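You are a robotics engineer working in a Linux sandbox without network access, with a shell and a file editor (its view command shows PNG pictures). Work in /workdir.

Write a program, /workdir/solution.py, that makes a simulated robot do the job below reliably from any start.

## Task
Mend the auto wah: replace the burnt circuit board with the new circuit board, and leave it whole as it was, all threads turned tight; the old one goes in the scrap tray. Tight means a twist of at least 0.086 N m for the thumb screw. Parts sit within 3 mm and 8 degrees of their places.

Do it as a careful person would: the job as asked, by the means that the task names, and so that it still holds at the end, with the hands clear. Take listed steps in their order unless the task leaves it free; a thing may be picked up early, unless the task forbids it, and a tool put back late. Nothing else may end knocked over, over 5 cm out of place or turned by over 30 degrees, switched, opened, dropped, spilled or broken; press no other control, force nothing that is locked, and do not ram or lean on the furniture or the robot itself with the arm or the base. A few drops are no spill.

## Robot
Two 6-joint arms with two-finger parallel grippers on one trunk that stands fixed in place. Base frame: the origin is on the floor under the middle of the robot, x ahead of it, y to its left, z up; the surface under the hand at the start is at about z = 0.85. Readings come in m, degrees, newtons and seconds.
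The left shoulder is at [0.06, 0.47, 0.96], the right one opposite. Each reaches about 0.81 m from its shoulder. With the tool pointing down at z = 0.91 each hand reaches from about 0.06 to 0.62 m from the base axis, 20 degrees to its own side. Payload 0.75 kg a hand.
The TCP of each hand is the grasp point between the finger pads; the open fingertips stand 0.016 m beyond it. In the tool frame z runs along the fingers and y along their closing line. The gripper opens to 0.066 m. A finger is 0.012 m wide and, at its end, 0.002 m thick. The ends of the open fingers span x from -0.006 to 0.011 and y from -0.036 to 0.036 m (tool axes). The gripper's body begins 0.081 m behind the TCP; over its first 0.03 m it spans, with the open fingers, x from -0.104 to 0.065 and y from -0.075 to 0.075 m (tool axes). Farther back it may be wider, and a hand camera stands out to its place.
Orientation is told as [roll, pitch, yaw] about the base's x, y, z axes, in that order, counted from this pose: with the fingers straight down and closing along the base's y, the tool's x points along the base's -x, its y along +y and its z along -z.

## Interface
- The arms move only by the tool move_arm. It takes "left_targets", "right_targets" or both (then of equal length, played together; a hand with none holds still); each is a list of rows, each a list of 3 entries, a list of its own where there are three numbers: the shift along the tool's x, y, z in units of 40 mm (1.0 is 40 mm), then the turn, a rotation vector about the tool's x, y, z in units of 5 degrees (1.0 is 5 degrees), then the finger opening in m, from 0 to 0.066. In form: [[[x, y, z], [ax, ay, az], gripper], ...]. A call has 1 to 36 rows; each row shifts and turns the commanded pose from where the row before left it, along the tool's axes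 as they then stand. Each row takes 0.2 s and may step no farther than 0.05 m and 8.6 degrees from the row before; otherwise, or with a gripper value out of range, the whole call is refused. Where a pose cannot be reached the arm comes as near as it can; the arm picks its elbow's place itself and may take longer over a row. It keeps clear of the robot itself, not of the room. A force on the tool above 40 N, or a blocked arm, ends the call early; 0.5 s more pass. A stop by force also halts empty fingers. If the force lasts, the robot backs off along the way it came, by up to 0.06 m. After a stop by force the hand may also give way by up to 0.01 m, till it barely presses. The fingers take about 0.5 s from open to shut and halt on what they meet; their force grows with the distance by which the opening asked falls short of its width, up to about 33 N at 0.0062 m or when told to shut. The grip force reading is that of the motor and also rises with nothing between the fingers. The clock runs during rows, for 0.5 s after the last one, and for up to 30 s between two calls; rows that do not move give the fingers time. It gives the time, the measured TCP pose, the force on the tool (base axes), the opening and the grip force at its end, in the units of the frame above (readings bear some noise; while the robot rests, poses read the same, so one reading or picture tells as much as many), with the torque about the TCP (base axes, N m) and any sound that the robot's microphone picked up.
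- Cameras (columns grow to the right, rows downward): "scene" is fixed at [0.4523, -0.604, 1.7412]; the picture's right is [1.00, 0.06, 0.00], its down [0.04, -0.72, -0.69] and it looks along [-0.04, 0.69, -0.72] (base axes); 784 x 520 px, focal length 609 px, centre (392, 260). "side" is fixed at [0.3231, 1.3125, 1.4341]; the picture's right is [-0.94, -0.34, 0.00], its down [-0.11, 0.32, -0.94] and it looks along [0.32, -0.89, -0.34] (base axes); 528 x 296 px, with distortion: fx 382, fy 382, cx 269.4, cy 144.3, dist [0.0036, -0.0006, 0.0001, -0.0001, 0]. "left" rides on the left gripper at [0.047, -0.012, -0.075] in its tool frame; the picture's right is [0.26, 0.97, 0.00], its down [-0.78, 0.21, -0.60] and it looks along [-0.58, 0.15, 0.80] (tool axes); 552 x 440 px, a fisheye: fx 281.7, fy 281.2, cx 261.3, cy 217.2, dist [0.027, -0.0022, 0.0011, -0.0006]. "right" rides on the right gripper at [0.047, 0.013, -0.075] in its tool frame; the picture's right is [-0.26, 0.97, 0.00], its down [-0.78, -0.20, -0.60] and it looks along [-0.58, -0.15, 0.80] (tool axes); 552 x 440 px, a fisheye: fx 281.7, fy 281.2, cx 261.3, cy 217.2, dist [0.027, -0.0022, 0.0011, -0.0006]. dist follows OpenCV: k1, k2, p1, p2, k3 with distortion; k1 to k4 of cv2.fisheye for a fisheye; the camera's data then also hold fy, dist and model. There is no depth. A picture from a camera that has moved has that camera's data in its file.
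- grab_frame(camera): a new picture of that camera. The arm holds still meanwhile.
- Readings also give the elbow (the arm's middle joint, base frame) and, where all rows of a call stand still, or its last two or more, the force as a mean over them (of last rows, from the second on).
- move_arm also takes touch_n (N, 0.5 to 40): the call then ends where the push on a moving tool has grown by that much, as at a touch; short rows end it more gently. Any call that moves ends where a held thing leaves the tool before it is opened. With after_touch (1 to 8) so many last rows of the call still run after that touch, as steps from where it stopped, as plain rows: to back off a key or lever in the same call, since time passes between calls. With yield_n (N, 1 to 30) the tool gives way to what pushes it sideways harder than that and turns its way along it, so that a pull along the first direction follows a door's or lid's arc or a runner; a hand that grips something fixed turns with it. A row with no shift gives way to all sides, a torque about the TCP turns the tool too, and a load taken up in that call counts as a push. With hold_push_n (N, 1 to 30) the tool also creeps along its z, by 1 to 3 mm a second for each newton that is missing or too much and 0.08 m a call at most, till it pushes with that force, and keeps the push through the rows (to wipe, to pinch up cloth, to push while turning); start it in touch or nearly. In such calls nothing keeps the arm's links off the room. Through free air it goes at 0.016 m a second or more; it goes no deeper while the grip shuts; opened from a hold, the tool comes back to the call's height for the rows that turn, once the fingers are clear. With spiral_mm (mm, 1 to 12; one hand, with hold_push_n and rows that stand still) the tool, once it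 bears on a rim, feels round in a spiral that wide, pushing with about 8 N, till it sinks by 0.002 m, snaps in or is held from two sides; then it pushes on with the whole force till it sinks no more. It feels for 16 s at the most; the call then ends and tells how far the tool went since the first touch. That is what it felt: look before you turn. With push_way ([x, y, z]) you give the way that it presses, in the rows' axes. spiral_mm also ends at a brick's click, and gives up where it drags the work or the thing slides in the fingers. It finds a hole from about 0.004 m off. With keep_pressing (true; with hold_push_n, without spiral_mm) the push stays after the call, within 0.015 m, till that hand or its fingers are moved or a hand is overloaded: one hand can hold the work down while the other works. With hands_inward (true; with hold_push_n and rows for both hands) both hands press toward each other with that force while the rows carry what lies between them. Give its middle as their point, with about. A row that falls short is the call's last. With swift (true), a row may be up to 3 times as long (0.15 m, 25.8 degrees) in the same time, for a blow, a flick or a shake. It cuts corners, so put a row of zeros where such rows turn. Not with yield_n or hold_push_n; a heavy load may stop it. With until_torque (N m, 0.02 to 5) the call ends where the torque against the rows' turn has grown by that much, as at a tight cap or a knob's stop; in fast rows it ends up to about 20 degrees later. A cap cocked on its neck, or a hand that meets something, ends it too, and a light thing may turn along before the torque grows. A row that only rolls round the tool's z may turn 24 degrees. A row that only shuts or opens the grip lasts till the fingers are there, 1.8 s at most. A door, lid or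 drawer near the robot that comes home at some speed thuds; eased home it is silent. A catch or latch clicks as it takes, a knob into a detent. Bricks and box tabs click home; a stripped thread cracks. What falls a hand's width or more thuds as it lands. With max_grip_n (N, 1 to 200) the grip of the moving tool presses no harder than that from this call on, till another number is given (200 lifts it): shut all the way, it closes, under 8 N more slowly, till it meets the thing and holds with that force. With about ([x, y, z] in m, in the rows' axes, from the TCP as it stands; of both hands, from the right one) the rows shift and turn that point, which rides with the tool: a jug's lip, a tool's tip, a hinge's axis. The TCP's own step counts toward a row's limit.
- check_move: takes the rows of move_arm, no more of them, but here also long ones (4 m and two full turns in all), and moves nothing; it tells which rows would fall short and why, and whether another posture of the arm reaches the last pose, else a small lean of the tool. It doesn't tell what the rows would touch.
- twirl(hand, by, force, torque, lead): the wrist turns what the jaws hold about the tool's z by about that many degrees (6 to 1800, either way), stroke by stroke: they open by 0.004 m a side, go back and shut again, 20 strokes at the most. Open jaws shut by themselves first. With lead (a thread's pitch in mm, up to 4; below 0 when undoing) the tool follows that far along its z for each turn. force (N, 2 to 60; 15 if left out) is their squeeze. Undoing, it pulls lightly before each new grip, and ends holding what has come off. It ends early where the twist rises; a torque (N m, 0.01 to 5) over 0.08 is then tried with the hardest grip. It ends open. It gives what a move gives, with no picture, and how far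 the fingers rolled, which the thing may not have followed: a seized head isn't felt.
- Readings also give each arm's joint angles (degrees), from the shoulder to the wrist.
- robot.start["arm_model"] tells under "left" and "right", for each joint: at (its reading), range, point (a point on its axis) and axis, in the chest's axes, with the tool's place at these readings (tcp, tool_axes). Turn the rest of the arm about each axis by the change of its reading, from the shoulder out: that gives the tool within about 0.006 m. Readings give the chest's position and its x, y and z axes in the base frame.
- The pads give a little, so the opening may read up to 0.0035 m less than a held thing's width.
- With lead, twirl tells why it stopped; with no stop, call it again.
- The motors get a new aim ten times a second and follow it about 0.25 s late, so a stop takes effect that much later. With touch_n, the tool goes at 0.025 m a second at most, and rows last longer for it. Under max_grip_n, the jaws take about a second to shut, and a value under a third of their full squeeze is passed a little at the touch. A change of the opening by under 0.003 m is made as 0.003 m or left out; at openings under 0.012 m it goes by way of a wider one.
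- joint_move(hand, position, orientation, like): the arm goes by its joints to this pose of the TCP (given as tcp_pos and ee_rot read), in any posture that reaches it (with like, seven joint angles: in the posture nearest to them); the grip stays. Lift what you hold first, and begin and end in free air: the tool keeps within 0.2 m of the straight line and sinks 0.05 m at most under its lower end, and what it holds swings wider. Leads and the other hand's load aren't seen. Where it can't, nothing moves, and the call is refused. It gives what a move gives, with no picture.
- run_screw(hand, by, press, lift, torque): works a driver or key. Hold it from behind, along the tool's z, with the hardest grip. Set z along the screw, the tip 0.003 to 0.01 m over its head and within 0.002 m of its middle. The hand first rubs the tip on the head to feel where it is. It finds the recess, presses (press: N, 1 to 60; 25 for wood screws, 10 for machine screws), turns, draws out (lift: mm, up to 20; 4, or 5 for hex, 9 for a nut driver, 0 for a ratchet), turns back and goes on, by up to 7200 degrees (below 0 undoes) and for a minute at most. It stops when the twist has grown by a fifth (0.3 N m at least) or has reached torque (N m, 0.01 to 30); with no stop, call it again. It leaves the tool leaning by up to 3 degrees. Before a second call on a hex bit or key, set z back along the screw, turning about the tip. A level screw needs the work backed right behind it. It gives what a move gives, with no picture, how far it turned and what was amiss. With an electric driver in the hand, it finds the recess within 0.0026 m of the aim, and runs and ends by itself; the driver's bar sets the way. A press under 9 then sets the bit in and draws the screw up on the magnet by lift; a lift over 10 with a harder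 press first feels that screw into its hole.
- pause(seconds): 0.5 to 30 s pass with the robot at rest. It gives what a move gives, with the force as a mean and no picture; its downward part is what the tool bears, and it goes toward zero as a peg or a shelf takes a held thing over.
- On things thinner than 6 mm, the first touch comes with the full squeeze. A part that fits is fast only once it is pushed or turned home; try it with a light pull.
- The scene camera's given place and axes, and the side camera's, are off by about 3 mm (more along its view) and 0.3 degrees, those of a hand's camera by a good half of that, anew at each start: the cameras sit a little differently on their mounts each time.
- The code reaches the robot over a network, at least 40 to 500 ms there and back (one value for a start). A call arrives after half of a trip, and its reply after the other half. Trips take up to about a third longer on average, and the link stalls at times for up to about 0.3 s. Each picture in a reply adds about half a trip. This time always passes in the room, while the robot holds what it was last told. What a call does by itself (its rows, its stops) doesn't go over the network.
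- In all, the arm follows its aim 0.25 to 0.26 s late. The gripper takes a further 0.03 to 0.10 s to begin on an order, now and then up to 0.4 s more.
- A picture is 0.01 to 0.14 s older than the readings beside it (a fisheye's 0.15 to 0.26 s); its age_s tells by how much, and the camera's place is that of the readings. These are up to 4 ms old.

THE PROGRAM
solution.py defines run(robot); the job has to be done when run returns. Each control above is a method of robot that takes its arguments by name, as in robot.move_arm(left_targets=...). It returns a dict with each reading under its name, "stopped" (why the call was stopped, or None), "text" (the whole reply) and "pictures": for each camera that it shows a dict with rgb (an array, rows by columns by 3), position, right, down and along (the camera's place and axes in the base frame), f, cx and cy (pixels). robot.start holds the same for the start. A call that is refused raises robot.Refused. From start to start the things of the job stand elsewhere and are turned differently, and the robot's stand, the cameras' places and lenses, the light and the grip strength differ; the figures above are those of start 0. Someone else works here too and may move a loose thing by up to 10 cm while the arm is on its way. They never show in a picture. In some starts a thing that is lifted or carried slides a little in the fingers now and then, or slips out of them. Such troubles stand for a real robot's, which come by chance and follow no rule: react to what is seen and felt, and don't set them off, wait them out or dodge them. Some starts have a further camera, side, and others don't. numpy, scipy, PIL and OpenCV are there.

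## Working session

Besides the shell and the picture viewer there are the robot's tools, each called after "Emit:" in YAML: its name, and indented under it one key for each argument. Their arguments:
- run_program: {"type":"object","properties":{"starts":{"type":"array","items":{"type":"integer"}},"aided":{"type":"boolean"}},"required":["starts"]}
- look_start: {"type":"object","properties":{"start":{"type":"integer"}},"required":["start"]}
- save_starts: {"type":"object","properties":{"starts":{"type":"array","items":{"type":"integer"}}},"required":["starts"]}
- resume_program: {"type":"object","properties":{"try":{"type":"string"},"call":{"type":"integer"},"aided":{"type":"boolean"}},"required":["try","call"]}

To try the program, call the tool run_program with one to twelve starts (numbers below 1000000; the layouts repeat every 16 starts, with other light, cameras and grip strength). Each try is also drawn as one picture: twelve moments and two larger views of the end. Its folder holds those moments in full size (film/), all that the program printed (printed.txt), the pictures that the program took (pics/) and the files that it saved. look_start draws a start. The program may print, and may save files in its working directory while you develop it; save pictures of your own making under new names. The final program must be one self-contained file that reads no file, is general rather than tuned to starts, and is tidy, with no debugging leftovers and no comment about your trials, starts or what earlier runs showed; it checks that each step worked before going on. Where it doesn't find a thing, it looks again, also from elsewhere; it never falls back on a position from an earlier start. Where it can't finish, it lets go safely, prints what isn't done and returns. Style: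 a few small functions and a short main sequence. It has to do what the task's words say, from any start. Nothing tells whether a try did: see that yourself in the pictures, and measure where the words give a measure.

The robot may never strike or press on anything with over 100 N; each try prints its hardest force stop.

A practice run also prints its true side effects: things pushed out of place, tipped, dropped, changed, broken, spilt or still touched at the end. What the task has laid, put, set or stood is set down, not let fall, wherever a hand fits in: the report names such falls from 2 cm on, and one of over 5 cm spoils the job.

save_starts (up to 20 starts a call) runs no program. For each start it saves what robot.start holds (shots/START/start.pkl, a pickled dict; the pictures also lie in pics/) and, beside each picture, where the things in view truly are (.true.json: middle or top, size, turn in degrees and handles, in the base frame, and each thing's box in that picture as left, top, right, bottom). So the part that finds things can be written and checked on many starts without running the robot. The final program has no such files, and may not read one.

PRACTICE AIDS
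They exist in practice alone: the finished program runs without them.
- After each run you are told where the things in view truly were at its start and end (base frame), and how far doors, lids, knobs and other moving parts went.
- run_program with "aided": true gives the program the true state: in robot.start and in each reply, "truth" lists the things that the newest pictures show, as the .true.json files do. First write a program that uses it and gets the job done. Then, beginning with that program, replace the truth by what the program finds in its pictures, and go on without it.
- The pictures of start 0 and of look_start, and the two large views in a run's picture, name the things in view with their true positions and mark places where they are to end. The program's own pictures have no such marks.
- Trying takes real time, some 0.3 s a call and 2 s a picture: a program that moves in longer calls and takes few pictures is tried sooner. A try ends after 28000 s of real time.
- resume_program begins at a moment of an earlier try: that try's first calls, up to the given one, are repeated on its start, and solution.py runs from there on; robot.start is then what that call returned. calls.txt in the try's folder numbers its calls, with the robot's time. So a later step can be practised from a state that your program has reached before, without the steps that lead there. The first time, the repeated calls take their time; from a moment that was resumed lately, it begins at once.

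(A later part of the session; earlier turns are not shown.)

```bash
cd /workdir && cat src/b_track.py src/c_things.py src/z_dev.py
```

```text
# ---------------------------------------------------------------- finding and tracking things by their outlines

def spread(xy, z, tilt, yaw):
    """How unsure a pose is, from mm and degrees."""
    return np.array([xy * MM, xy * MM, z * MM, tilt * DEG, tilt * DEG, yaw * DEG])


FIXED = spread(0, 0, 0, 0)


class Thing:
    """A rigid thing: convex parts as (kind of surface, corners), the solids that hide others, and its pose."""

    def __init__(self, name, parts, solids, size, base=0.0, grip=None):
        self.name, self.parts, self.solids, self.grip = name, parts, solids, grip
        self.size = np.array(size) * MM     # of its footprint
        self.base = base                    # height of its frame over what it lies on
        self.frame = None
        self.hand = None                    # the hand that holds it; frame is then given in that tool's axes
        self.match = 0.0                    # share of its outline that the last picture confirmed

    def world(self, tool=None):
        if self.hand is None:
            return self.frame
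        return (self.hand.tool if tool is None else tool) @ self.frame


def likely_poses(picture, camera, thing, near, span, count=4, grain=2 * MM, rim=50):
    """Level poses at near's height and within span of it where a top view shows the thing's outline best."""
    steps = np.arange(-int(span / grain) - rim, int(span / grain) + rim + 1) * grain
    grid = np.stack(np.meshgrid(steps, steps, [0.0], indexing="ij"), -1)[:, :, 0] + near[:3, 3]
    inner = len(steps) - 2 * rim
    yaws = np.arange(48) * np.pi / 24
    scores = np.zeros((len(yaws), inner, inner), np.float32)
    for kind, body in thing.parts:
        if np.ptp(body[:, :2], axis=0).min() < 12 * MM:
            continue
        uv = picture.pixels(carry(inv(camera), grid + (0, 0, body[:, 2].max())))
        view, seen = picture.sample(uv), picture.shows(uv).astype(np.uint8)
        seen = cv2.erode(seen, np.ones((5, 5), np.uint8))
        rises = []
        for angle in yaws[::2]:
            dx, dy = 1.5 * np.cos(angle), 1.5 * np.sin(angle)
            sides = [cv2.warpAffine(view, np.array([[1, 0, k * dy], [0, 1, k * dx]]), seen.shape) for k in (1, -1)]
            rises.append((np.clip(contrast(kind, *sides) / 40, -0.5, 1) * seen * (0.4 if kind == "any" else 1)))
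        points, ways = outline(body, np.array([0, 0, 9.0]), spacing=6 * MM)
        outward = np.arctan2(ways[:, 1], ways[:, 0]) + np.pi / 2
        for score, yaw in zip(scores, yaws):
            cells = np.rint(carry(flat(0, 0, 0, yaw), points)[:, :2] / grain).astype(int) + rim
            for (i, j), way in zip(cells, np.rint((outward + yaw) / yaws[2]).astype(int)):
                score += rises[way % len(rises)][i:i + inner, j:j + inner]
    for _ in range(count):
        k, i, j = np.unravel_index(np.argmax(scores), scores.shape)
        yield flat(*grid[i + rim, j + rim], yaws[k])
        scores[np.arange(k - 4, k + 5) % len(yaws), max(i - 8, 0):i + 9, max(j - 8, 0):j + 9] = 0


def visible_outline(picture, camera, thing, frames):
    """Per part: kind, outline points in the thing's axes, their pixels and outward normals."""
    to_camera = inv(camera) @ frames[thing]
    eye = inv(to_camera)[:3, 3]
    for kind, body in thing.parts:
        if carry(to_camera, body)[:, 2].min() < 0.01:
            continue
        points, ways = outline(body, eye)
        uv, normals = image_normals(picture, to_camera, points, ways)
        seen = picture.shows(uv)
        for other, frame in frames.items():
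            into = inv(frame) @ frames[thing]
            for solid in other.solids:
                if solid is not body:
                    seen &= ~behind(carry(into, points), carry(into, eye), solid)
        if seen.any():
            yield kind, points[seen], uv[seen], normals[seen]


def track(picture, tool, mount, tool_spread, spreads, others=(), search=0, tool_search=0):
    """Fit the tool's pose and the things' poses to a picture; spreads tell how unsure each is.

    The search ranges are in pixels. Returns the tool's pose and the things' frames, and sets each thing's match."""
    things = list(spreads)
    scale = np.concatenate([tool_spread, *spreads.values(), [0.4]])
    free = scale > 0

    def state(x):
        steps = np.zeros(len(scale))
        steps[free] = x * scale[free]
        moved = nudged(tool, steps[:6])
        own = {t: t.frame @ nudged(np.eye(4), steps[6 * k + 6:6 * k + 12]) for k, t in enumerate(things)}
        return moved, own, {t: f if t.hand is None else moved @ f for t, f in own.items()}, steps[-1]

    def misses(x):
        moved, _, frames, bloom = state(x)
        to_camera = inv(moved @ mount)
        return np.concatenate([
            (((picture.pixels(carry(to_camera @ frames[thing], points)) - found) * normals).sum(1) - bloom * dark) * ok
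            for thing, points, found, normals, dark, ok in edges] + [[0.0]])

    x = np.zeros(free.sum())
    for reach in (7, 5, 3, 2, 2):
        moved, _, frames, _ = state(x)
        frames.update({t: t.world(moved) for t in others})
        groups = [(t, *g) for t in things for g in visible_outline(picture, moved @ mount, t, frames)]
        shifts = dict.fromkeys(things, 0)
        if reach == 7:
            still = [t for t in things if t.hand is None]
            for some, span in [(still, tool_search)] + [([t], search) for t in things if spreads[t].any()]:
                shift = best_shift(picture, [(k, uv + shifts[t], n) for t, k, _, uv, n in groups if t in some], span)
                shifts.update({t: shifts[t] + shift for t in some})
        edges = []
        for thing, kind, points, uv, normals in groups:
            offsets, strength = find_edges(picture, kind, uv + shifts[thing], normals, min(reach, 4 if kind == "any" else 7))
            found = uv + shifts[thing] + offsets[:, None] * normals
            edges.append((thing, points, found, normals, kind == "dark", strength > (12 if kind == "any" else 16)))
        x = robust_fit(misses, x, max(0.6, reach / 4), rounds=3)
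    close = np.split(abs(misses(x)) < 1, np.cumsum([len(e[1]) for e in edges]))
    for thing in things:
        hits = [c & e[5] for c, e in zip(close, edges) if e[0] is thing]
        thing.match = np.concatenate(hits).sum() / max(sum(map(len, hits)), 10) if hits else 0.0
    debug_fit(picture, edges, close)  # DEV
    return state(x)[:2]


def search_for(picture, camera, thing, near, span, others=()):
    """Look for a lying thing round near; sets its frame and tells whether it was recognised."""
    before, fits = thing.frame, []
    for thing.frame in likely_poses(picture, camera, thing, near, span):
        frames = track(picture, camera, np.eye(4), spread(0, 4, 1, 0), {thing: spread(4, 0, 0, 5)}, others)[1]
        fits.append((thing.match, frames[thing]))
    debug_print("   search", thing.name, [(round(float(m), 2), f[:2, 3].round(3).tolist(), round(yaw_of(f) / DEG)) for m, f in fits])  # DEV
    good = 0.85 * max(match for match, _ in fits)
    thing.match, frame = next(fit for fit in fits if fit[0] >= good)
    thing.frame = frame if thing.match > 0.5 else before
    return thing.match > 0.5


# ---------------------------------------------------------------- the things, in mm and in their own axes
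# Seen from above, each has its long side along y; the case's and plate's origin is the middle of the rim.

TABLE = 0.85
RIM = TABLE + 58 * MM
MAT = np.array([(-120, -305), (160, 330)]) * MM             # corners of the work mat, from the cradle
BOARD_SEAT = flat(0, 0, -24 * MM)                           # in the case
BATTERY_SEAT = flat(0, -16 * MM, 1.6 * MM)                  # on a board
SCREW_SEATS = [flat(0, y * MM, 3 * MM) for y in (51, -51)]  # on the plate
TRAY_FLOOR = 4 * MM


class Grip:
    """The ways to hold a thing: poses of the tool in its axes, each with a cost."""

    def __init__(self, width, opening, tips, yaws):
        self.width, self.opening = width * MM, opening * MM
        tools, costs = [], []
        for tip, tip_cost in tips.items():
            for yaw, yaw_cost in yaws.items():
                for lean in np.array([0, 4, -4, 8, -8, 12, -12, 16, -17, 20, 25]) * DEG:
                    place = flat(*np.array(tip) * MM + (0, 0, 4 * MM * abs(np.sin(lean))), yaw * DEG)
                    tools.append(place @ pose(turn=spin((0, -lean, 0)) @ POINT_DOWN) @ pose((-2 * MM, 0, -TIP)))
                    costs.append(tip_cost + yaw_cost + (lean / (20 * DEG)) ** 2)
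        self.tools, self.costs = np.array(tools), np.array(costs)


def make_case():
    walls = [box(*sorted((44 * k, 47 * k)), -59.5, 59.5, -50, 0) for k in (1, -1)]
    walls += [box(-47, 47, *sorted((56.6 * k, 59.5 * k)), -50, 0) for k in (1, -1)]
    edges = [box(-47, 47, -59.5, 59.5, 0, 0), box(-44, 44, -56.6, 56.6, 0, 0)]
    edges += [drum(0, y, 0, 0, 5, sides=16) for y in (51, -51)]
    return Thing("case", [("any", edge) for edge in edges], walls, (94, 119))


def make_plate():
    handle, sheet = box(-31.7, 31.7, -17.8, 17.8, 3, 11), box(-47, 47, -59.5, 59.5, 0, 3)
    grip = Grip(35.3, 50, {(0, 0, 5): 0, (-8, 0, 5): 0.1}, {0: 0, 180: 0.5})
    return Thing("back plate", [("dark", handle), ("any", box(-47, 47, -59.5, 59.5, 3, 3))], [handle, sheet],
                 (94, 119), 3 * MM, grip)


def make_screw():
    head = drum(0, 0, 1.3, 9.2, 7.8)
    return Thing("thumb screw", [("dark", head)], [head], (16, 16))


def make_board(name, knob_kind):
    sheet, knob = box(-33, 33, -45, 45, 0, 1.6), drum(0, 25.2, 1.6, 18, 9.15)
    bars = [box(*sorted((a * x, a * 27.3)), *sorted((b * y - 16, b * 16.3 - 16)), 1.6, 8.1)
            for a in (1, -1) for b in (1, -1) for x, y in ((17, 13.9), (24.9, 5.9))]
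    parts = [("green", box(-33, 33, -45, 45, 1.6, 1.6)), (knob_kind, drum(0, 25.2, 18, 18, 9.15))]
    grip = Grip(18.4, 32, {(0, 25.2, 5.5): 0}, {90: 0, 75: 0.1, 105: 0.1, 60: 0.5, 120: 0.5})
    return Thing(name, parts + [("dark", bar) for bar in bars], [sheet, knob, *bars], (66, 90), 0, grip)


def make_battery():
    body = rounded(-24.2, 20.1, -13, 13, 0, 17.8, 1.9)
    grip = Grip(25.4, 35, {(0, 0, 5): 0}, {0: 0, 180: 0.5})
    return Thing("battery", [("blue", body)], [body], (49, 26), 0, grip)


def make_tray():
    return Thing("scrap tray", [("red", box(-57.5, 57.5, -75, 75, 0, 28))], [], (115, 150))


import pickle
np.set_printoptions(precision=4, suppress=True, linewidth=200)
DBG = dict(n=0, quiet=False, last=None)
_Picture_init = Picture.__init__
def _init(self, data):
    _Picture_init(self, data); self.data = data
Picture.__init__ = _init
def debug_print(*a):
    if not DBG['quiet']: print(*a)
def debug_reply(hand, tag):
    l = hand.reply; h = hand.side
    ex = [x for x in l['text'].split('\n') if not x.startswith(('left_', 'right_', 'chest', 'clock', 'left joints', 'right joints', 'stops so far'))]
    if ex or tag != 'send':
        debug_print('#%d' % DBG.get('call', 0), tag, h, 't=%.1f' % l['clock'], 'tool', hand.tool[:3, 3], l[h + '_ee_rot'], 'F', l[h + '_wrist_force'], 'T', l[h + '_ft_torque'], 'gap', l[h + '_finger_gap'], l[h + '_grip_force'], ' | '.join(ex))
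def debug_shot(hand, picture, spreads=(), tag=''):
    d = dict(pic=picture.data, cam=hand.side, tag=tag, mount=hand.mount, tool=hand.tool, readpose=hand.read, truth=hand.reply.get('truth'),
             read={k: v for k, v in hand.reply.items() if k not in ('pictures', 'truth', 'text')},
             things={t.name: (t.frame, t.hand is not None, s) for t, s in dict(spreads).items()})
    DBG['last'] = d
    pickle.dump(d, open('shot%02d.pkl' % DBG['n'], 'wb')); debug_print('   shot', DBG['n'], '#%d' % DBG.get('call', 0), tag, 't=%.1f' % hand.reply['clock']); DBG['n'] += 1
def debug_fit(picture, edges, close):
    picture.fit = [(e[2], e[5], c) for e, c in zip(edges, close)]
    if DBG['last'] is not None and DBG['last']['pic'] is picture.data:
        DBG['last']['fit'] = picture.fit
        pickle.dump(DBG['last'], open('shot%02d.pkl' % (DBG['n'] - 1), 'wb'))
def snap(hand, tag=''):
    debug_shot(hand, hand.picture(), tag=tag)
def truth(reply, name):
    return [t for t in reply['truth'] if t['name'] == name]
def tell(hand, *names):
    r = hand.robot.grab_frame(camera='scene')
    for t in r['truth']:
        if any(n in t['name'] for n in names) and 'centre' in t: debug_print('   TRUE', t['name'], t['centre'], t['size'], t['yaw'], t['tilt'], t['foot_top_z'])
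import os, copy
RESUME = None   # (run folder, call)
def _pack(r):
    r = dict(r)
    if r.get('pictures'):
        r['pictures'] = {c: {**p, 'rgb': cv2.imencode('.png', p['rgb'])[1]} for c, p in r['pictures'].items()}
    return r
def _unpack(r):
    r = dict(r)
    if r.get('pictures'):
        r['pictures'] = {c: {**p, 'rgb': cv2.imdecode(p['rgb'], 1)} for c, p in r['pictures'].items()}
    return r
def read_log(folder):
    out = []
    with open(f'/workdir/runs/{folder}/replies.pkl', 'rb') as f:
        while True:
            try: out.append(pickle.load(f))
            except EOFError: return out
class Proxy:
    def __init__(self, robot):
        self.robot = robot; self.Refused = robot.Refused; self.n = 0; self.old = []
        self.f = open('replies.pkl', 'wb')
        if RESUME:
            self.old = read_log(RESUME[0])[:RESUME[1] + 1]; self.start = _unpack(self.old[0][2]); DBG['quiet'] = True
        else: self.start = robot.start
        pickle.dump(('start', {}, _pack(self.start)), self.f)
    def __getattr__(self, name):
        def call(**k):
            self.n += 1; DBG['call'] = self.n
            if self.n < len(self.old):
                o = self.old[self.n]
                assert o[0] == name, (self.n, o[0], name)
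                r = _unpack(o[2])
                if self.n == len(self.old) - 1: DBG['quiet'] = False; print('--- live after call', self.n)
            else: r = getattr(self.robot, name)(**k)
            pickle.dump((name, k, _pack(r)), self.f); self.f.flush()
            return r
        return call
```

```bash
cd /workdir && cat src_old1/c_hand.py && cat dev/e5.py && cat dev/lib.py dev/t_find.py dev/sheet.py
```

```text
# ---------------------------------------------------------------- the hands

PLAY = np.array([0.23, 0.80, 0.47, 0.25, 0.22, 0.23]) * DEG     # how far each joint trails its aim


class Hand:
    """One arm. Poses given to it are true poses; error holds what the readings are off by."""

    def __init__(self, robot, side):
        self.robot, self.side = robot, side
        self.model = robot.start["arm_model"][side]
        self.shoulder = np.add(self.model["point"][1], robot.start["chest position"])
        self.error = np.zeros(6)
        self.sag = np.array([0, -0.3, 0, 0, 0, 0]) * DEG
        self.note(robot.start)
        self.aim, self.opening = self.read, self.gap
        self.mount = inv(self.read) @ Picture(robot.start["pictures"][side]).frame

    def note(self, reply):
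        self.reply = reply
        turn = Rotation.from_euler("xyz", reply[self.side + "_ee_rot"], degrees=True).as_matrix()
        self.read = pose(reply[self.side + "_tcp_pos"], turn @ POINT_DOWN)
        self.gap = reply[self.side + "_finger_gap"]
        self.joints = np.array(reply[self.side + "_joint angles"]) * DEG

    @property
    def tool(self):
        return nudged(self.read, self.error)

    def jacobian(self):
        frame, axes, points = np.eye(4), [], []
        for axis, point, at, angle in zip(self.model["axis"], self.model["point"], self.model["at"], self.joints):
            if any(axis):
                axes.append(frame[:3, :3] @ axis)
                points.append(carry(frame, point))
                frame = frame @ pose(point, spin(np.multiply(axis, angle - at * DEG))) @ pose(np.negative(point))
        return np.c_[np.cross(axes, carry(frame, self.model["tcp"]) - np.array(points)), axes].T

    def send(self, aims, **options):
        """One call of move_arm through these aims."""
        rows, last = [], self.aim
        for aim in aims:
            step = step_to(aim, last)
            rows.append([list(step[:3] @ last[:3, :3] / 0.04), list(step[3:] @ last[:3, :3] / (5 * DEG)), self.opening])
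            last = aim
        self.note(self.robot.move_arm(**{self.side + "_targets": rows}, **options))
        self.aim = self.read if self.reply["stopped"] else last
        debug_reply(self, "send")  # DEV

    def line(self, aim, pace):
        step = step_to(aim, self.aim)
        count = int(max(norm(step[:3]) / pace, norm(step[3:]) / (8 * DEG))) + 1
        return [nudged(self.aim, step * (k + 1) / count) for k in range(count)]

    def shift(self, goal, pace=0.02, still=0.06 * DEG):
        """Move straight to a pose, leading each joint by its play."""
        wanted = nudged(goal, -self.error)
        before, slope = self.read, self.jacobian()
        turns = np.linalg.solve(slope, step_to(wanted, before))
        moving = abs(turns) > still
        lead = slope @ (self.sag + PLAY * np.sign(turns) * moving - turns * ~moving)
        aims = self.line(nudged(wanted, lead), pace)
        for first in range(0, len(aims), 36):
            self.send(aims[first:first + 36])
            if self.reply["stopped"]:
                raise Trouble(f"the {self.side} hand was stopped: {self.reply['stopped']}")
        slope = self.jacobian()
        lag, went = np.linalg.solve(slope, np.c_[step_to(self.aim, self.read), step_to(self.read, before)]).T
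        slid = (abs(went) > 0.12 * DEG) & (went * turns > 0) & (abs(turns) < 15 * DEG)
        self.sag += 0.5 * slid * (lag - PLAY * np.sign(went) - self.sag)
        self.sag = np.clip(self.sag, lag - PLAY, lag + PLAY)

    def settle(self, goal, xy=0.5 * MM, z=1 * MM, tries=10):
        """Bring the tool to a pose within these margins; tells whether it got there."""
        for _ in range(tries):
            self.shift(goal)
            miss = step_to(goal, self.tool)
            debug_print("   miss", (miss / ([MM] * 3 + [DEG] * 3)).round(1))  # DEV
            if norm(miss[:2]) < xy and abs(miss[2]) < z and norm(miss[3:]) < 0.8 * DEG:
                return True
        return False

    def grip(self, opening, **options):
        self.opening = opening
        self.send([self.aim] * 4, **options)

    def picture(self):
        self.note(self.robot.pause(seconds=0.5))
        picture = Picture(self.robot.grab_frame(camera=self.side)["pictures"][self.side])
        return picture

    def look(self, spreads, tool_spread=spread(2, 2, 1, 1), search=0, others=()):
        """Take a picture and correct the poses of the hand and of the things by it."""
        picture = self.picture()
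        picture.hidden = finger_mask(picture, self.mount, self.gap)
        debug_shot(self, picture, spreads)  # DEV
        tool, frames = track(picture, self.tool, self.mount, tool_spread, spreads, search, others)
        self.error = step_to(tool, self.read)
        for thing, frame in frames.items():
            thing.frame = frame
        debug_print("   look", self.side, (self.error / ([MM] * 3 + [DEG] * 3)).round(1), [(t.name, round(float(t.match), 2)) for t in spreads])  # DEV
RESUME=('010_start3',287)
def make(robot):
    P=truth(robot.start,'wah pedal case')[0]['centre']
    H=box(-31.7,31.7,-17.8,17.8,3,11);C=box(-47,47,-59.5,59.5,0,3)
    plate=Thing('plate',[('dark',H),('any',box(-47,47,-59.5,59.5,3,3))],[H,C],flat(P[0],P[1],0.908))
    S=drum(0,0,0.8,8.7,7.8)
    screws=[Thing('screw%d'%k,[('dark',S)],[S],flat(P[0],P[1]+k*0.051,0.9115)) for k in (1,-1)]
    return P,plate,screws
def down(x,y,z,yaw=0): return flat(x,y,z,yaw)@pose(turn=POINT_DOWN)
def run(robot):
    robot=Proxy(robot)
    L=Hand(robot,'left');R=Hand(robot,'right')
    R.shift(down(0.3,-0.3,1.05))
    P,plate,screws=make(robot)
    L.shift(down(P[0],P[1]+0.17,0.98))
    L.mount,q=calibrate_mount(L.picture(),L.mount,L.gap);print('mount',L.mount[:3,3],q)
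    fixed={t:FIXED for t in [plate]+screws}
    s=screws[0].frame[:3,3]
    L.settle(down(s[0],s[1],0.97),2*MM,3*MM);L.look(fixed,spread(5,5,4,4),40)
    L.grip(0.03)
    L.settle(down(s[0]+0.001,s[1],0.945));L.look(fixed)
    L.settle(down(s[0]+0.001,s[1],0.9305));L.look(fixed);print(L.tool[:3,3])
    def roll(h,deg,opening,pre=0,**k):
        n=int(abs(deg)/23.5)+1;h.opening=opening
        h.send([h.aim]*pre+[h.aim@flat(0,0,0,deg*DEG*(i+1)/n) for i in range(n)],**k)
    L.grip(0.026)
    roll(L,(L.joints[6]/DEG+165),0.026)
    yaw=yaw_of(L.tool@pose(turn=POINT_DOWN))
    sc=screws[0]
    for i in range(14):
        L.look({plate:FIXED,screws[1]:FIXED,sc:spread(0.3,1.5,0,0)})
        s=sc.frame[:3,3];debug_print('screw',s)
        L.settle(down(s[0],s[1],s[2]+0.0185,yaw),xy=1*MM,tries=4)
        L.grip(0.0);debug_reply(L,'grip')
        roll(L,-330,0.0);debug_reply(L,'rolled')
        L.grip(0.026)
        roll(L,330,0.026)
        tell(L,'screw')
    DBG['quiet']=True
    L.shift(raised(L.tool,0.03));L.shift(down(s[0],s[1],0.96,-90*DEG))
    sc=screws[1];s=sc.frame[:3,3]
    L.settle(down(s[0],s[1],0.95,-90*DEG),tries=2)
    L.look({plate:FIXED,sc:FIXED},search=10)
    roll(L,(L.joints[6]/DEG+165),0.026)
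    yaw=yaw_of(L.tool@pose(turn=POINT_DOWN))
    L.settle(down(s[0],s[1],0.945,yaw),tries=3)
    for i in range(8):
        L.look({plate:FIXED,screws[0]:FIXED,sc:spread(0.3,1.5,0,0)})
        s=sc.frame[:3,3];print('screw',s,sc.match)
        L.settle(down(s[0],s[1],s[2]+0.0185,yaw),xy=1*MM,tries=4)
        L.grip(0.0)
        roll(L,-330,0.0)
        L.grip(0.026)
        roll(L,330 if i<7 else 180,0.026)
    DBG['quiet']=False
    tell(L,'screw')
    L.shift(raised(L.tool,0.025));L.opening=0.052
    L.settle(down(P[0]+0.002,P[1],0.955),tries=3);L.look({plate:FIXED,screws[0]:spread(.5,1,0,0),screws[1]:spread(.5,1,0,0)})
    L.settle(down(P[0]+0.002,P[1],0.929),tries=4)
    L.grip(0.0);debug_reply(L,'grip');snap(L)
    L.shift(raised(L.tool,0.035),pace=0.005);snap(L);tell(L,'screw','plate','case')
    L.shift(down(P[0],P[1]+0.17,0.96));L.shift(down(P[0],P[1]+0.17,0.895));snap(L)
    L.settle(down(P[0],P[1]+0.17,0.8745),tries=2);debug_reply(L,'down');snap(L);tell(L,'screw','plate')
    L.grip(0.052);L.shift(raised(L.tool,0.04));snap(L);tell(L,'screw','plate','board','batt')
    L.shift(raised(L.tool,0.05));L.opening=WIDE
    for p,y in [((0,0,1.0),0),((0.02,0,.95),0),((-0.02,0,.95),0),((0,0.0,.95),-90),((0,0,.95),-180),((0,0,.95),-60),((0,0,.96),80)]:
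        L.shift(down(P[0]+p[0],P[1]+p[1],p[2],y*DEG));snap(L)
    tell(L,'screw','plate','board','batt','case')
    walls=[box(-47,-44,-59.5,59.5,-50,0),box(44,47,-59.5,59.5,-50,0),box(-47,47,-59.5,-56.6,-50,0),box(-47,47,56.6,59.5,-50,0)]
    case=Thing('case',[('any',box(-47,47,-59.5,59.5,0,0)),('any',box(-44,44,-56.6,56.6,0,0))]+[('any',drum(0,k*51,-.3,-.3,5,16)) for k in(-1,1)],walls,flat(P[0],P[1],0.908))
    K=drum(0,25.5,1.6,18,9.2)
    board=Thing('board',[('green',box(-33,33,-45,45,1.6,1.6)),('any',drum(0,25.5,18,18,9.2))],[K],flat(P[0],P[1],0.884))
    B=box(-23,21,-13,13,0,17)
    LIKENESS['blue']=lambda c:c[...,2]-c[...,1]
    batt=Thing('batt',[('blue',B)],[B],flat(P[0]-0.001,P[1]-0.016,0.8856))
    L.opening=0.035
    L.settle(down(P[0]+0.002,P[1]-0.016,0.95),tries=2)
    L.look({case:FIXED,board:spread(.5,0,0,.5),batt:spread(1,0,0,1)},search=12)
    b=batt.frame[:3,3];print(b,board.frame[:3,3])
    L.settle(down(b[0]+0.002,b[1],0.925),tries=3)
    L.look({case:FIXED,board:FIXED,batt:FIXED})
    L.settle(down(b[0]+0.002,b[1],0.9065),tries=3)
    L.look({case:FIXED,board:FIXED,batt:FIXED})
    L.grip(0.0);debug_reply(L,'grip');snap(L)
    L.shift(raised(L.tool,0.012),pace=0.002);debug_reply(L,'lift');snap(L);tell(L,'blue','burnt','case')
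    L.shift(raised(L.tool,0.035),pace=0.01);snap(L);tell(L,'blue','burnt','case')
    L.shift(down(P[0]-0.09,P[1]+0.12,0.955));L.shift(down(P[0]-0.09,P[1]+0.12,0.89))
    L.settle(down(P[0]-0.09,P[1]+0.12,0.870),tries=1);debug_reply(L,'down');snap(L);tell(L,'blue')
    L.grip(0.04);L.shift(raised(L.tool,0.03));snap(L);L.shift(raised(L.tool,0.06));L.opening=WIDE
    for p,y in [((0,0,.95),0),((0,-0.01,.935),0),((0,0.0,.95),-90),((0,0,.95),-180),((0,0,.95),-60),((0,0.02,.96),80)]:
        L.shift(down(P[0]+p[0],P[1]+p[1],p[2],y*DEG));snap(L)
    L.opening=0.03
    k=carry(board.frame,(0,0.0255,0.018))
    L.settle(down(k[0],k[1],0.945,90*DEG),tries=2)
    L.look({case:FIXED,board:spread(.3,0,0,.3)},search=12)
    k=carry(board.frame,(0,0.0255,0.018))
    L.settle(down(k[0],k[1],0.925,90*DEG),tries=3)
    L.look({case:FIXED,board:FIXED})
    L.settle(down(k[0],k[1],0.9055,90*DEG),tries=3)
    L.look({case:FIXED,board:FIXED})
    L.grip(0.0);debug_reply(L,'grip');snap(L)
    L.shift(raised(L.tool,0.012),pace=0.002);debug_reply(L,'lift');snap(L);tell(L,'burnt','case')
    L.shift(raised(L.tool,0.035),pace=0.005);snap(L);tell(L,'burnt','case')
    L.shift(down(P[0]+0.11,P[1]+0.13,0.955,90*DEG));snap(L);tell(L,'burnt');L.shift(down(P[0]+0.11,P[1]+0.13,0.89,90*DEG))
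    L.settle(down(P[0]+0.11,P[1]+0.13,0.870,90*DEG),tries=1);debug_reply(L,'down');snap(L);tell(L,'burnt')
    L.grip(0.04);L.shift(raised(L.tool,0.03));snap(L);L.shift(raised(L.tool,0.06));L.opening=WIDE
    for p,y in [((0,0.02,.96),80),((0,0,.95),0),((0.03,0,.935),0),((0.0,0.0,.935),-90),((0,0,.94),-180),((-0.02,0,.935),-180)]:
        L.shift(down(P[0]+p[0],P[1]+p[1],p[2],y*DEG));snap(L)
    tell(L,'screw','plate','board','blue','case')
import glob,pickle,json,sys,time
exec(''.join(open(f).read() for f in sorted(glob.glob('/workdir/src/[a-z]_*.py'))))
import geo
exec(open('/workdir/dev/lib.py').read())
DBG['quiet']=len(sys.argv)<2
for i in range(16):
    s=pickle.load(open(f'/workdir/shots/{i}/start.pkl','rb'))
    T=json.load(open(f'/workdir/shots/{i}/pics/000_scene.true.json'));T=T if isinstance(T,list) else T['things']
    T={t['name']:t for t in T}
    pic=Picture(s['pictures']['scene']);out=[];t0=time.time()
    plate=make_plate();plate.parts+=[('dark',carry(f,make_screw().parts[0][1])) for f in SCREW_SEATS]
    for th,nm,near,span,per in((plate,'back plate',flat(.38,.05,RIM),.25,180),(make_board('new','yellow'),'new circuit board',flat(.36,-.1,TABLE),.25,360),(make_tray(),'scrap tray',flat(.36,-.1,TABLE),.25,180)):
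        ok=search_for(pic,pic.frame,th,near,span)
        t=T[nm];out.append((round(float(th.match),2),((th.frame[:2,3]-t['centre'][:2])/MM).round().tolist(),round((yaw_of(th.frame)/DEG-t['yaw']-90+per/2)%per-per/2)) if ok else ('NO',th.match))
    print(i,out,'%.1fs'%(time.time()-t0))
import sys,pickle,glob
from PIL import Image, ImageDraw
import numpy as np
# usage: sheet.py rundir idx,idx,... [scale] [crop l,t,r,b] [cols]
d=sys.argv[1]; idx=[int(x) for x in sys.argv[2].split(',')]
sc=float(sys.argv[3]) if len(sys.argv)>3 else 1
crop=tuple(int(x) for x in sys.argv[4].split(',')) if len(sys.argv)>4 and sys.argv[4]!='-' else None
cols=int(sys.argv[5]) if len(sys.argv)>5 else 3
ims=[]
for i in idx:
    s=pickle.load(open(f'{d}/shot{i:02d}.pkl','rb'))
    im=Image.fromarray(s['pic']['rgb'])
    if crop: im=im.crop(crop)
    im=im.resize((int(im.width*sc),int(im.height*sc)),Image.BICUBIC)
    ImageDraw.Draw(im).text((3,3),f"{i} {s['tag']}",fill=(255,0,255))
    ims.append(im)
w=max(i.width for i in ims);h=max(i.height for i in ims)
cols=min(cols,len(ims))
W=Image.new('RGB',(w*cols,h*((len(ims)+cols-1)//cols)))
for k,im in enumerate(ims): W.paste(im,((k%cols)*w,(k//cols)*h))
W.save('/workdir/dev/c.png')
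```

```bash
cd /workdir && cat dev/e6.py dev/e7.py; python3 dev/sheet.py runs/011_start3 39,41,43,44,49,51,52,57,58,61,62,65 0.75 - 4; cat runs/011_start3/printed.txt | cut -c1-220 | tail -60
```

```text
def down(x,y,z,yaw=0): return flat(x,y,z,yaw)@pose(turn=POINT_DOWN)
U=np.array([MM]*3+[DEG]*3)
def trim(h,goal,hold,park,gain,log):
    slope=h.jacobian();before=h.read
    miss=step_to(goal,h.tool)
    full=np.linalg.solve(slope,miss)
    use=abs(full)>np.array([0.3,-1,0.4,-1,-1,-1])*DEG
    W=1/np.array([0.2*MM,0.2*MM,0.5*MM,1*DEG,1*DEG,0.3*DEG])
    turns=np.zeros(6);turns[use]=np.linalg.lstsq(slope[:,use]*W[:,None],miss*W,rcond=None)[0]
    turns*=abs(turns)>np.array([0.05,0.07,0.05,0.05,0.05,0.2])*DEG
    way=np.sign(turns)
    lead=np.where(way>0,h.lead[0],np.where(way<0,h.lead[1],h.lead.mean(0)))
    aims=h.line(nudged(h.read,slope@(turns+lead)),0.02)
    aims+=[aims[-1]]*hold
    if park: aims+=[nudged(h.read,slope@(turns+h.lead.mean(0)))]
    h.send(aims)
    went=np.linalg.solve(slope,step_to(h.read,before))
    short=np.clip(turns-went,-.3*DEG,.3*DEG)
    h.lead[0]+=gain*short*(way>0);h.lead[1]+=gain*short*(way<0)
    log.append((turns/DEG,went/DEG,lead/DEG))
def run(robot):
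    DBG['quiet']=True
    R=Hand(robot,'right');R.shift(down(0.3,-0.3,1.05))
    L=Hand(robot,'left');rng=np.random.default_rng(0);out={}
    for c in ([0.36,0.25,0.91],[0.41,0.08,0.95]):
      L.shift(down(c[0],c[1],0.97))
      for hold,park in((0,0),(1,1),(3,1)):
        L.lead=np.array([L.sag+PLAY,L.sag-PLAY]);M=[];log=[]
        for k in range(12):
            goal=nudged(down(*c),rng.uniform(-1,1,6)*np.array([10,10,6,1,1,5])*U)
            L.shift(goal);m=[step_to(goal,L.tool)/U]
            for i in range(7):
                trim(L,goal,hold,park,0.4,log);m.append(step_to(goal,L.tool)/U)
            L.note(robot.pause(seconds=2));m.append(step_to(goal,L.tool)/U)
            M.append(m)
        M=np.array(M);out[(c[0],hold,park)]=(M,log)
        print(c,hold,park,'lead',(L.lead/DEG).round(2).tolist())
        print(' xy med',np.median(norm(M[...,:2],axis=2),0).round(2),'\n xy max',norm(M[...,:2],axis=2).max(0).round(2),'\n z rms',np.sqrt((M[...,2]**2).mean(0)).round(2),'\n tilt',norm(M[...,3:5],axis=2).max(0).round(2),'\n drift',np.sqrt(((M[:,-1]-M[:,-2])**2).mean(0)).round(2))
    pickle.dump(out,open('log.pkl','wb'))
def down(x,y,z,yaw=0): return flat(x,y,z,yaw)@pose(turn=POINT_DOWN)
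U=np.array([MM]*3+[DEG]*3)
def run(robot):
    DBG['quiet']=True
    R=Hand(robot,'right');L=Hand(robot,'left')
    L.send(L.line(down(0.35,0.3,0.96),0.03))
    L.send(L.line(down(0.40,0.44,0.96),0.03));L.send(L.line(down(0.40,0.46,0.96),0.005))
    base=L.aim
    def series(name,back,d,n,k,mid=1,hold=0):
        out=[]
        for i in range(n):
            t=np.array(d)*i*U;b=np.array(back)*U
            L.send([nudged(base,-b)]*3+[nudged(base,-b+(t+b)*(j+1)/mid) for j in range(mid)]+[nudged(base,t)]*hold);out.append(k())
        print(name,np.round(out,2).tolist())
    y=lambda:L.read[1,3]*1e3-460
    series('same',[0,10,0,0,0,0],[0]*6,14,y)
    series('same hold',[0,10,0,0,0,0],[0]*6,14,y,1,4)
    series('same slow',[0,10,0,0,0,0],[0]*6,14,y,10,0)
    series('scan',[0,10,0,0,0,0],[0,.1,0,0,0,0],30,y)
    series('scan slow',[0,10,0,0,0,0],[0,.1,0,0,0,0],30,y,10)
    w=lambda:L.reply['left_ee_rot'][2]
    series('yaw same',[0,0,0,0,0,3],[0]*6,12,w)
    series('yaw scan',[0,0,0,0,0,3],[0,0,0,0,0,.05],30,w)
   TRUE blue battery [0.36, 0.052, 0.908] [0.026, 0.048, 0.017] -90.0 0 [0.899, 0.916]
   TRUE burnt circuit board [0.359, 0.07, 0.893] [0.09, 0.066, 0.018] -90.0 0 [0.884, 0.902]
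   TRUE wah pedal case [0.36, 0.07, 0.883] [0.119, 0.094, 0.05] -90.0 0 [0.858, 0.908]
   shot 44 #311  t=441.0
   TRUE blue battery [0.362, 0.051, 0.944] [0.026, 0.048, 0.017] -90.0 0 [0.935, 0.952]
   TRUE burnt circuit board [0.359, 0.07, 0.893] [0.09, 0.066, 0.018] -90.0 0 [0.884, 0.902]
   TRUE wah pedal case [0.36, 0.07, 0.883] [0.119, 0.094, 0.05] -90.0 0 [0.858, 0.908]
   miss [ 1.5 -0.3 -0.8 -0.1 -0.1 -0.4]
#315 down left t=446.7 tool [0.2685 0.1903 0.8708] [-1.2, 2.0, 2.0] F [-0.3, 0.9, 12.8] T [0.37, -0.12, -0.08] gap 0.0252 33.3 
   shot 45 #317  t=447.8
   TRUE blue battery [0.266, 0.191, 0.858] [0.026, 0.048, 0.017] -91.0 0 [0.85, 0.867]
   shot 46 #322  t=452.1
   shot 47 #326  t=457.1
   shot 48 #329  t=459.5
   shot 49 #332  t=463.9
   shot 50 #335  t=468.3
   shot 51 #338  t=473.4
   shot 52 #341  t=479.0
   miss [-0.3 -0.3 -1.3  0.1  0.1 -0.2]
   miss [ 0.3  0.1 -0.5  0.2 -0.   0.2]
   shot 53 #345  t=482.3
   look left [ 1.5 -0.6 -1.6  1.7 -1.8 -1.4] [('case', 0.88), ('board', 0.97)]
   miss [-1.3  1.1 -0.1  0.   0.  -0.1]
   miss [-0.8  0.5  1.2 -0.1  0.   0.2]
   miss [ 0.2  0.2  0.3  0.  -0.2 -0.1]
   shot 54 #350  t=486.4
   look left [ 1.5 -0.8 -1.5  1.6 -1.7 -1.5] [('case', 0.94), ('board', 0.95)]
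   miss [ 1.3 -1.8 -1.4 -0.2  0.2  0.1]
   miss [ 0.5 -1.3  0.8 -0.2 -0.1  0.1]
   miss [-0.6 -0.1  0.7  0.   0.  -0.3]
   shot 55 #355  t=490.7
   look left [ 1.4 -0.6 -1.4  1.6 -1.8 -1.7] [('case', 0.9), ('board', 0.88)]
#356 grip left t=492.6 tool [0.3609 0.0945 0.9057] [1.7, 1.6, 91.9] F [1.0, 0.4, 2.3] T [0.22, 0.21, 0.07] gap 0.0185 32.8 
   shot 56 #358  t=493.8
#359 lift left t=497.2 tool [0.3618 0.094  0.9154] [1.9, 1.4, 91.9] F [0.8, -1.5, -6.4] T [-0.21, -0.11, 0.01] gap 0.0185 33.2 
   shot 57 #361  t=498.4
   TRUE burnt circuit board [0.361, 0.069, 0.904] [0.09, 0.066, 0.018] -90.0 1 [0.895, 0.914]
   TRUE wah pedal case [0.36, 0.07, 0.883] [0.119, 0.094, 0.05] -90.0 0 [0.858, 0.908]
   shot 58 #365  t=502.2
   TRUE burnt circuit board [0.362, 0.067, 0.94] [0.09, 0.066, 0.018] -90.0 0 [0.931, 0.95]
   TRUE wah pedal case [0.36, 0.07, 0.883] [0.119, 0.094, 0.05] -90.0 0 [0.858, 0.908]
   shot 59 #369  t=506.0
   TRUE burnt circuit board [0.471, 0.175, 0.953] [0.09, 0.066, 0.018] -90.0 0 [0.944, 0.963]
   miss [-1.1  1.3 -1.   0.2 -0.1  0.1]
#372 down left t=508.9 tool [0.4711 0.1987 0.871 ] [1.9, 1.7, 91.6] F [-1.6, 0.9, 4.9] T [0.09, 0.08, -0.09] gap 0.0185 32.7 
   shot 60 #374  t=510.1
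   TRUE burnt circuit board [0.47, 0.174, 0.859] [0.09, 0.066, 0.018] -91.0 1 [0.85, 0.869]
   shot 61 #379  t=514.5
   shot 62 #383  t=519.8
   shot 63 #386  t=523.9
   shot 64 #389  t=526.3
   shot 65 #392  t=530.7
   shot 66 #395  t=535.1
   shot 67 #398  t=537.4
   TRUE new circuit board [0.289, -0.105, 0.859] [0.09, 0.066, 0.018] -79.0 0 [0.85, 0.868]
   TRUE back plate [0.358, 0.24, 0.857] [0.119, 0.094, 0.014] -91.0 0 [0.85, 0.864]
   TRUE thumb screw [0.358, 0.291, 0.861] [0.016, 0.016, 0.022] -156.0 0 [0.85, 0.872]
   TRUE thumb screw [0.356, 0.189, 0.861] [0.016, 0.016, 0.022] 25.0 0 [0.85, 0.872]
   TRUE burnt circuit board [0.469, 0.174, 0.859] [0.09, 0.066, 0.018] -91.0 0 [0.85, 0.868]
   TRUE wah pedal case [0.36, 0.07, 0.883] [0.119, 0.094, 0.05] -90.0 0 [0.858, 0.908]
```

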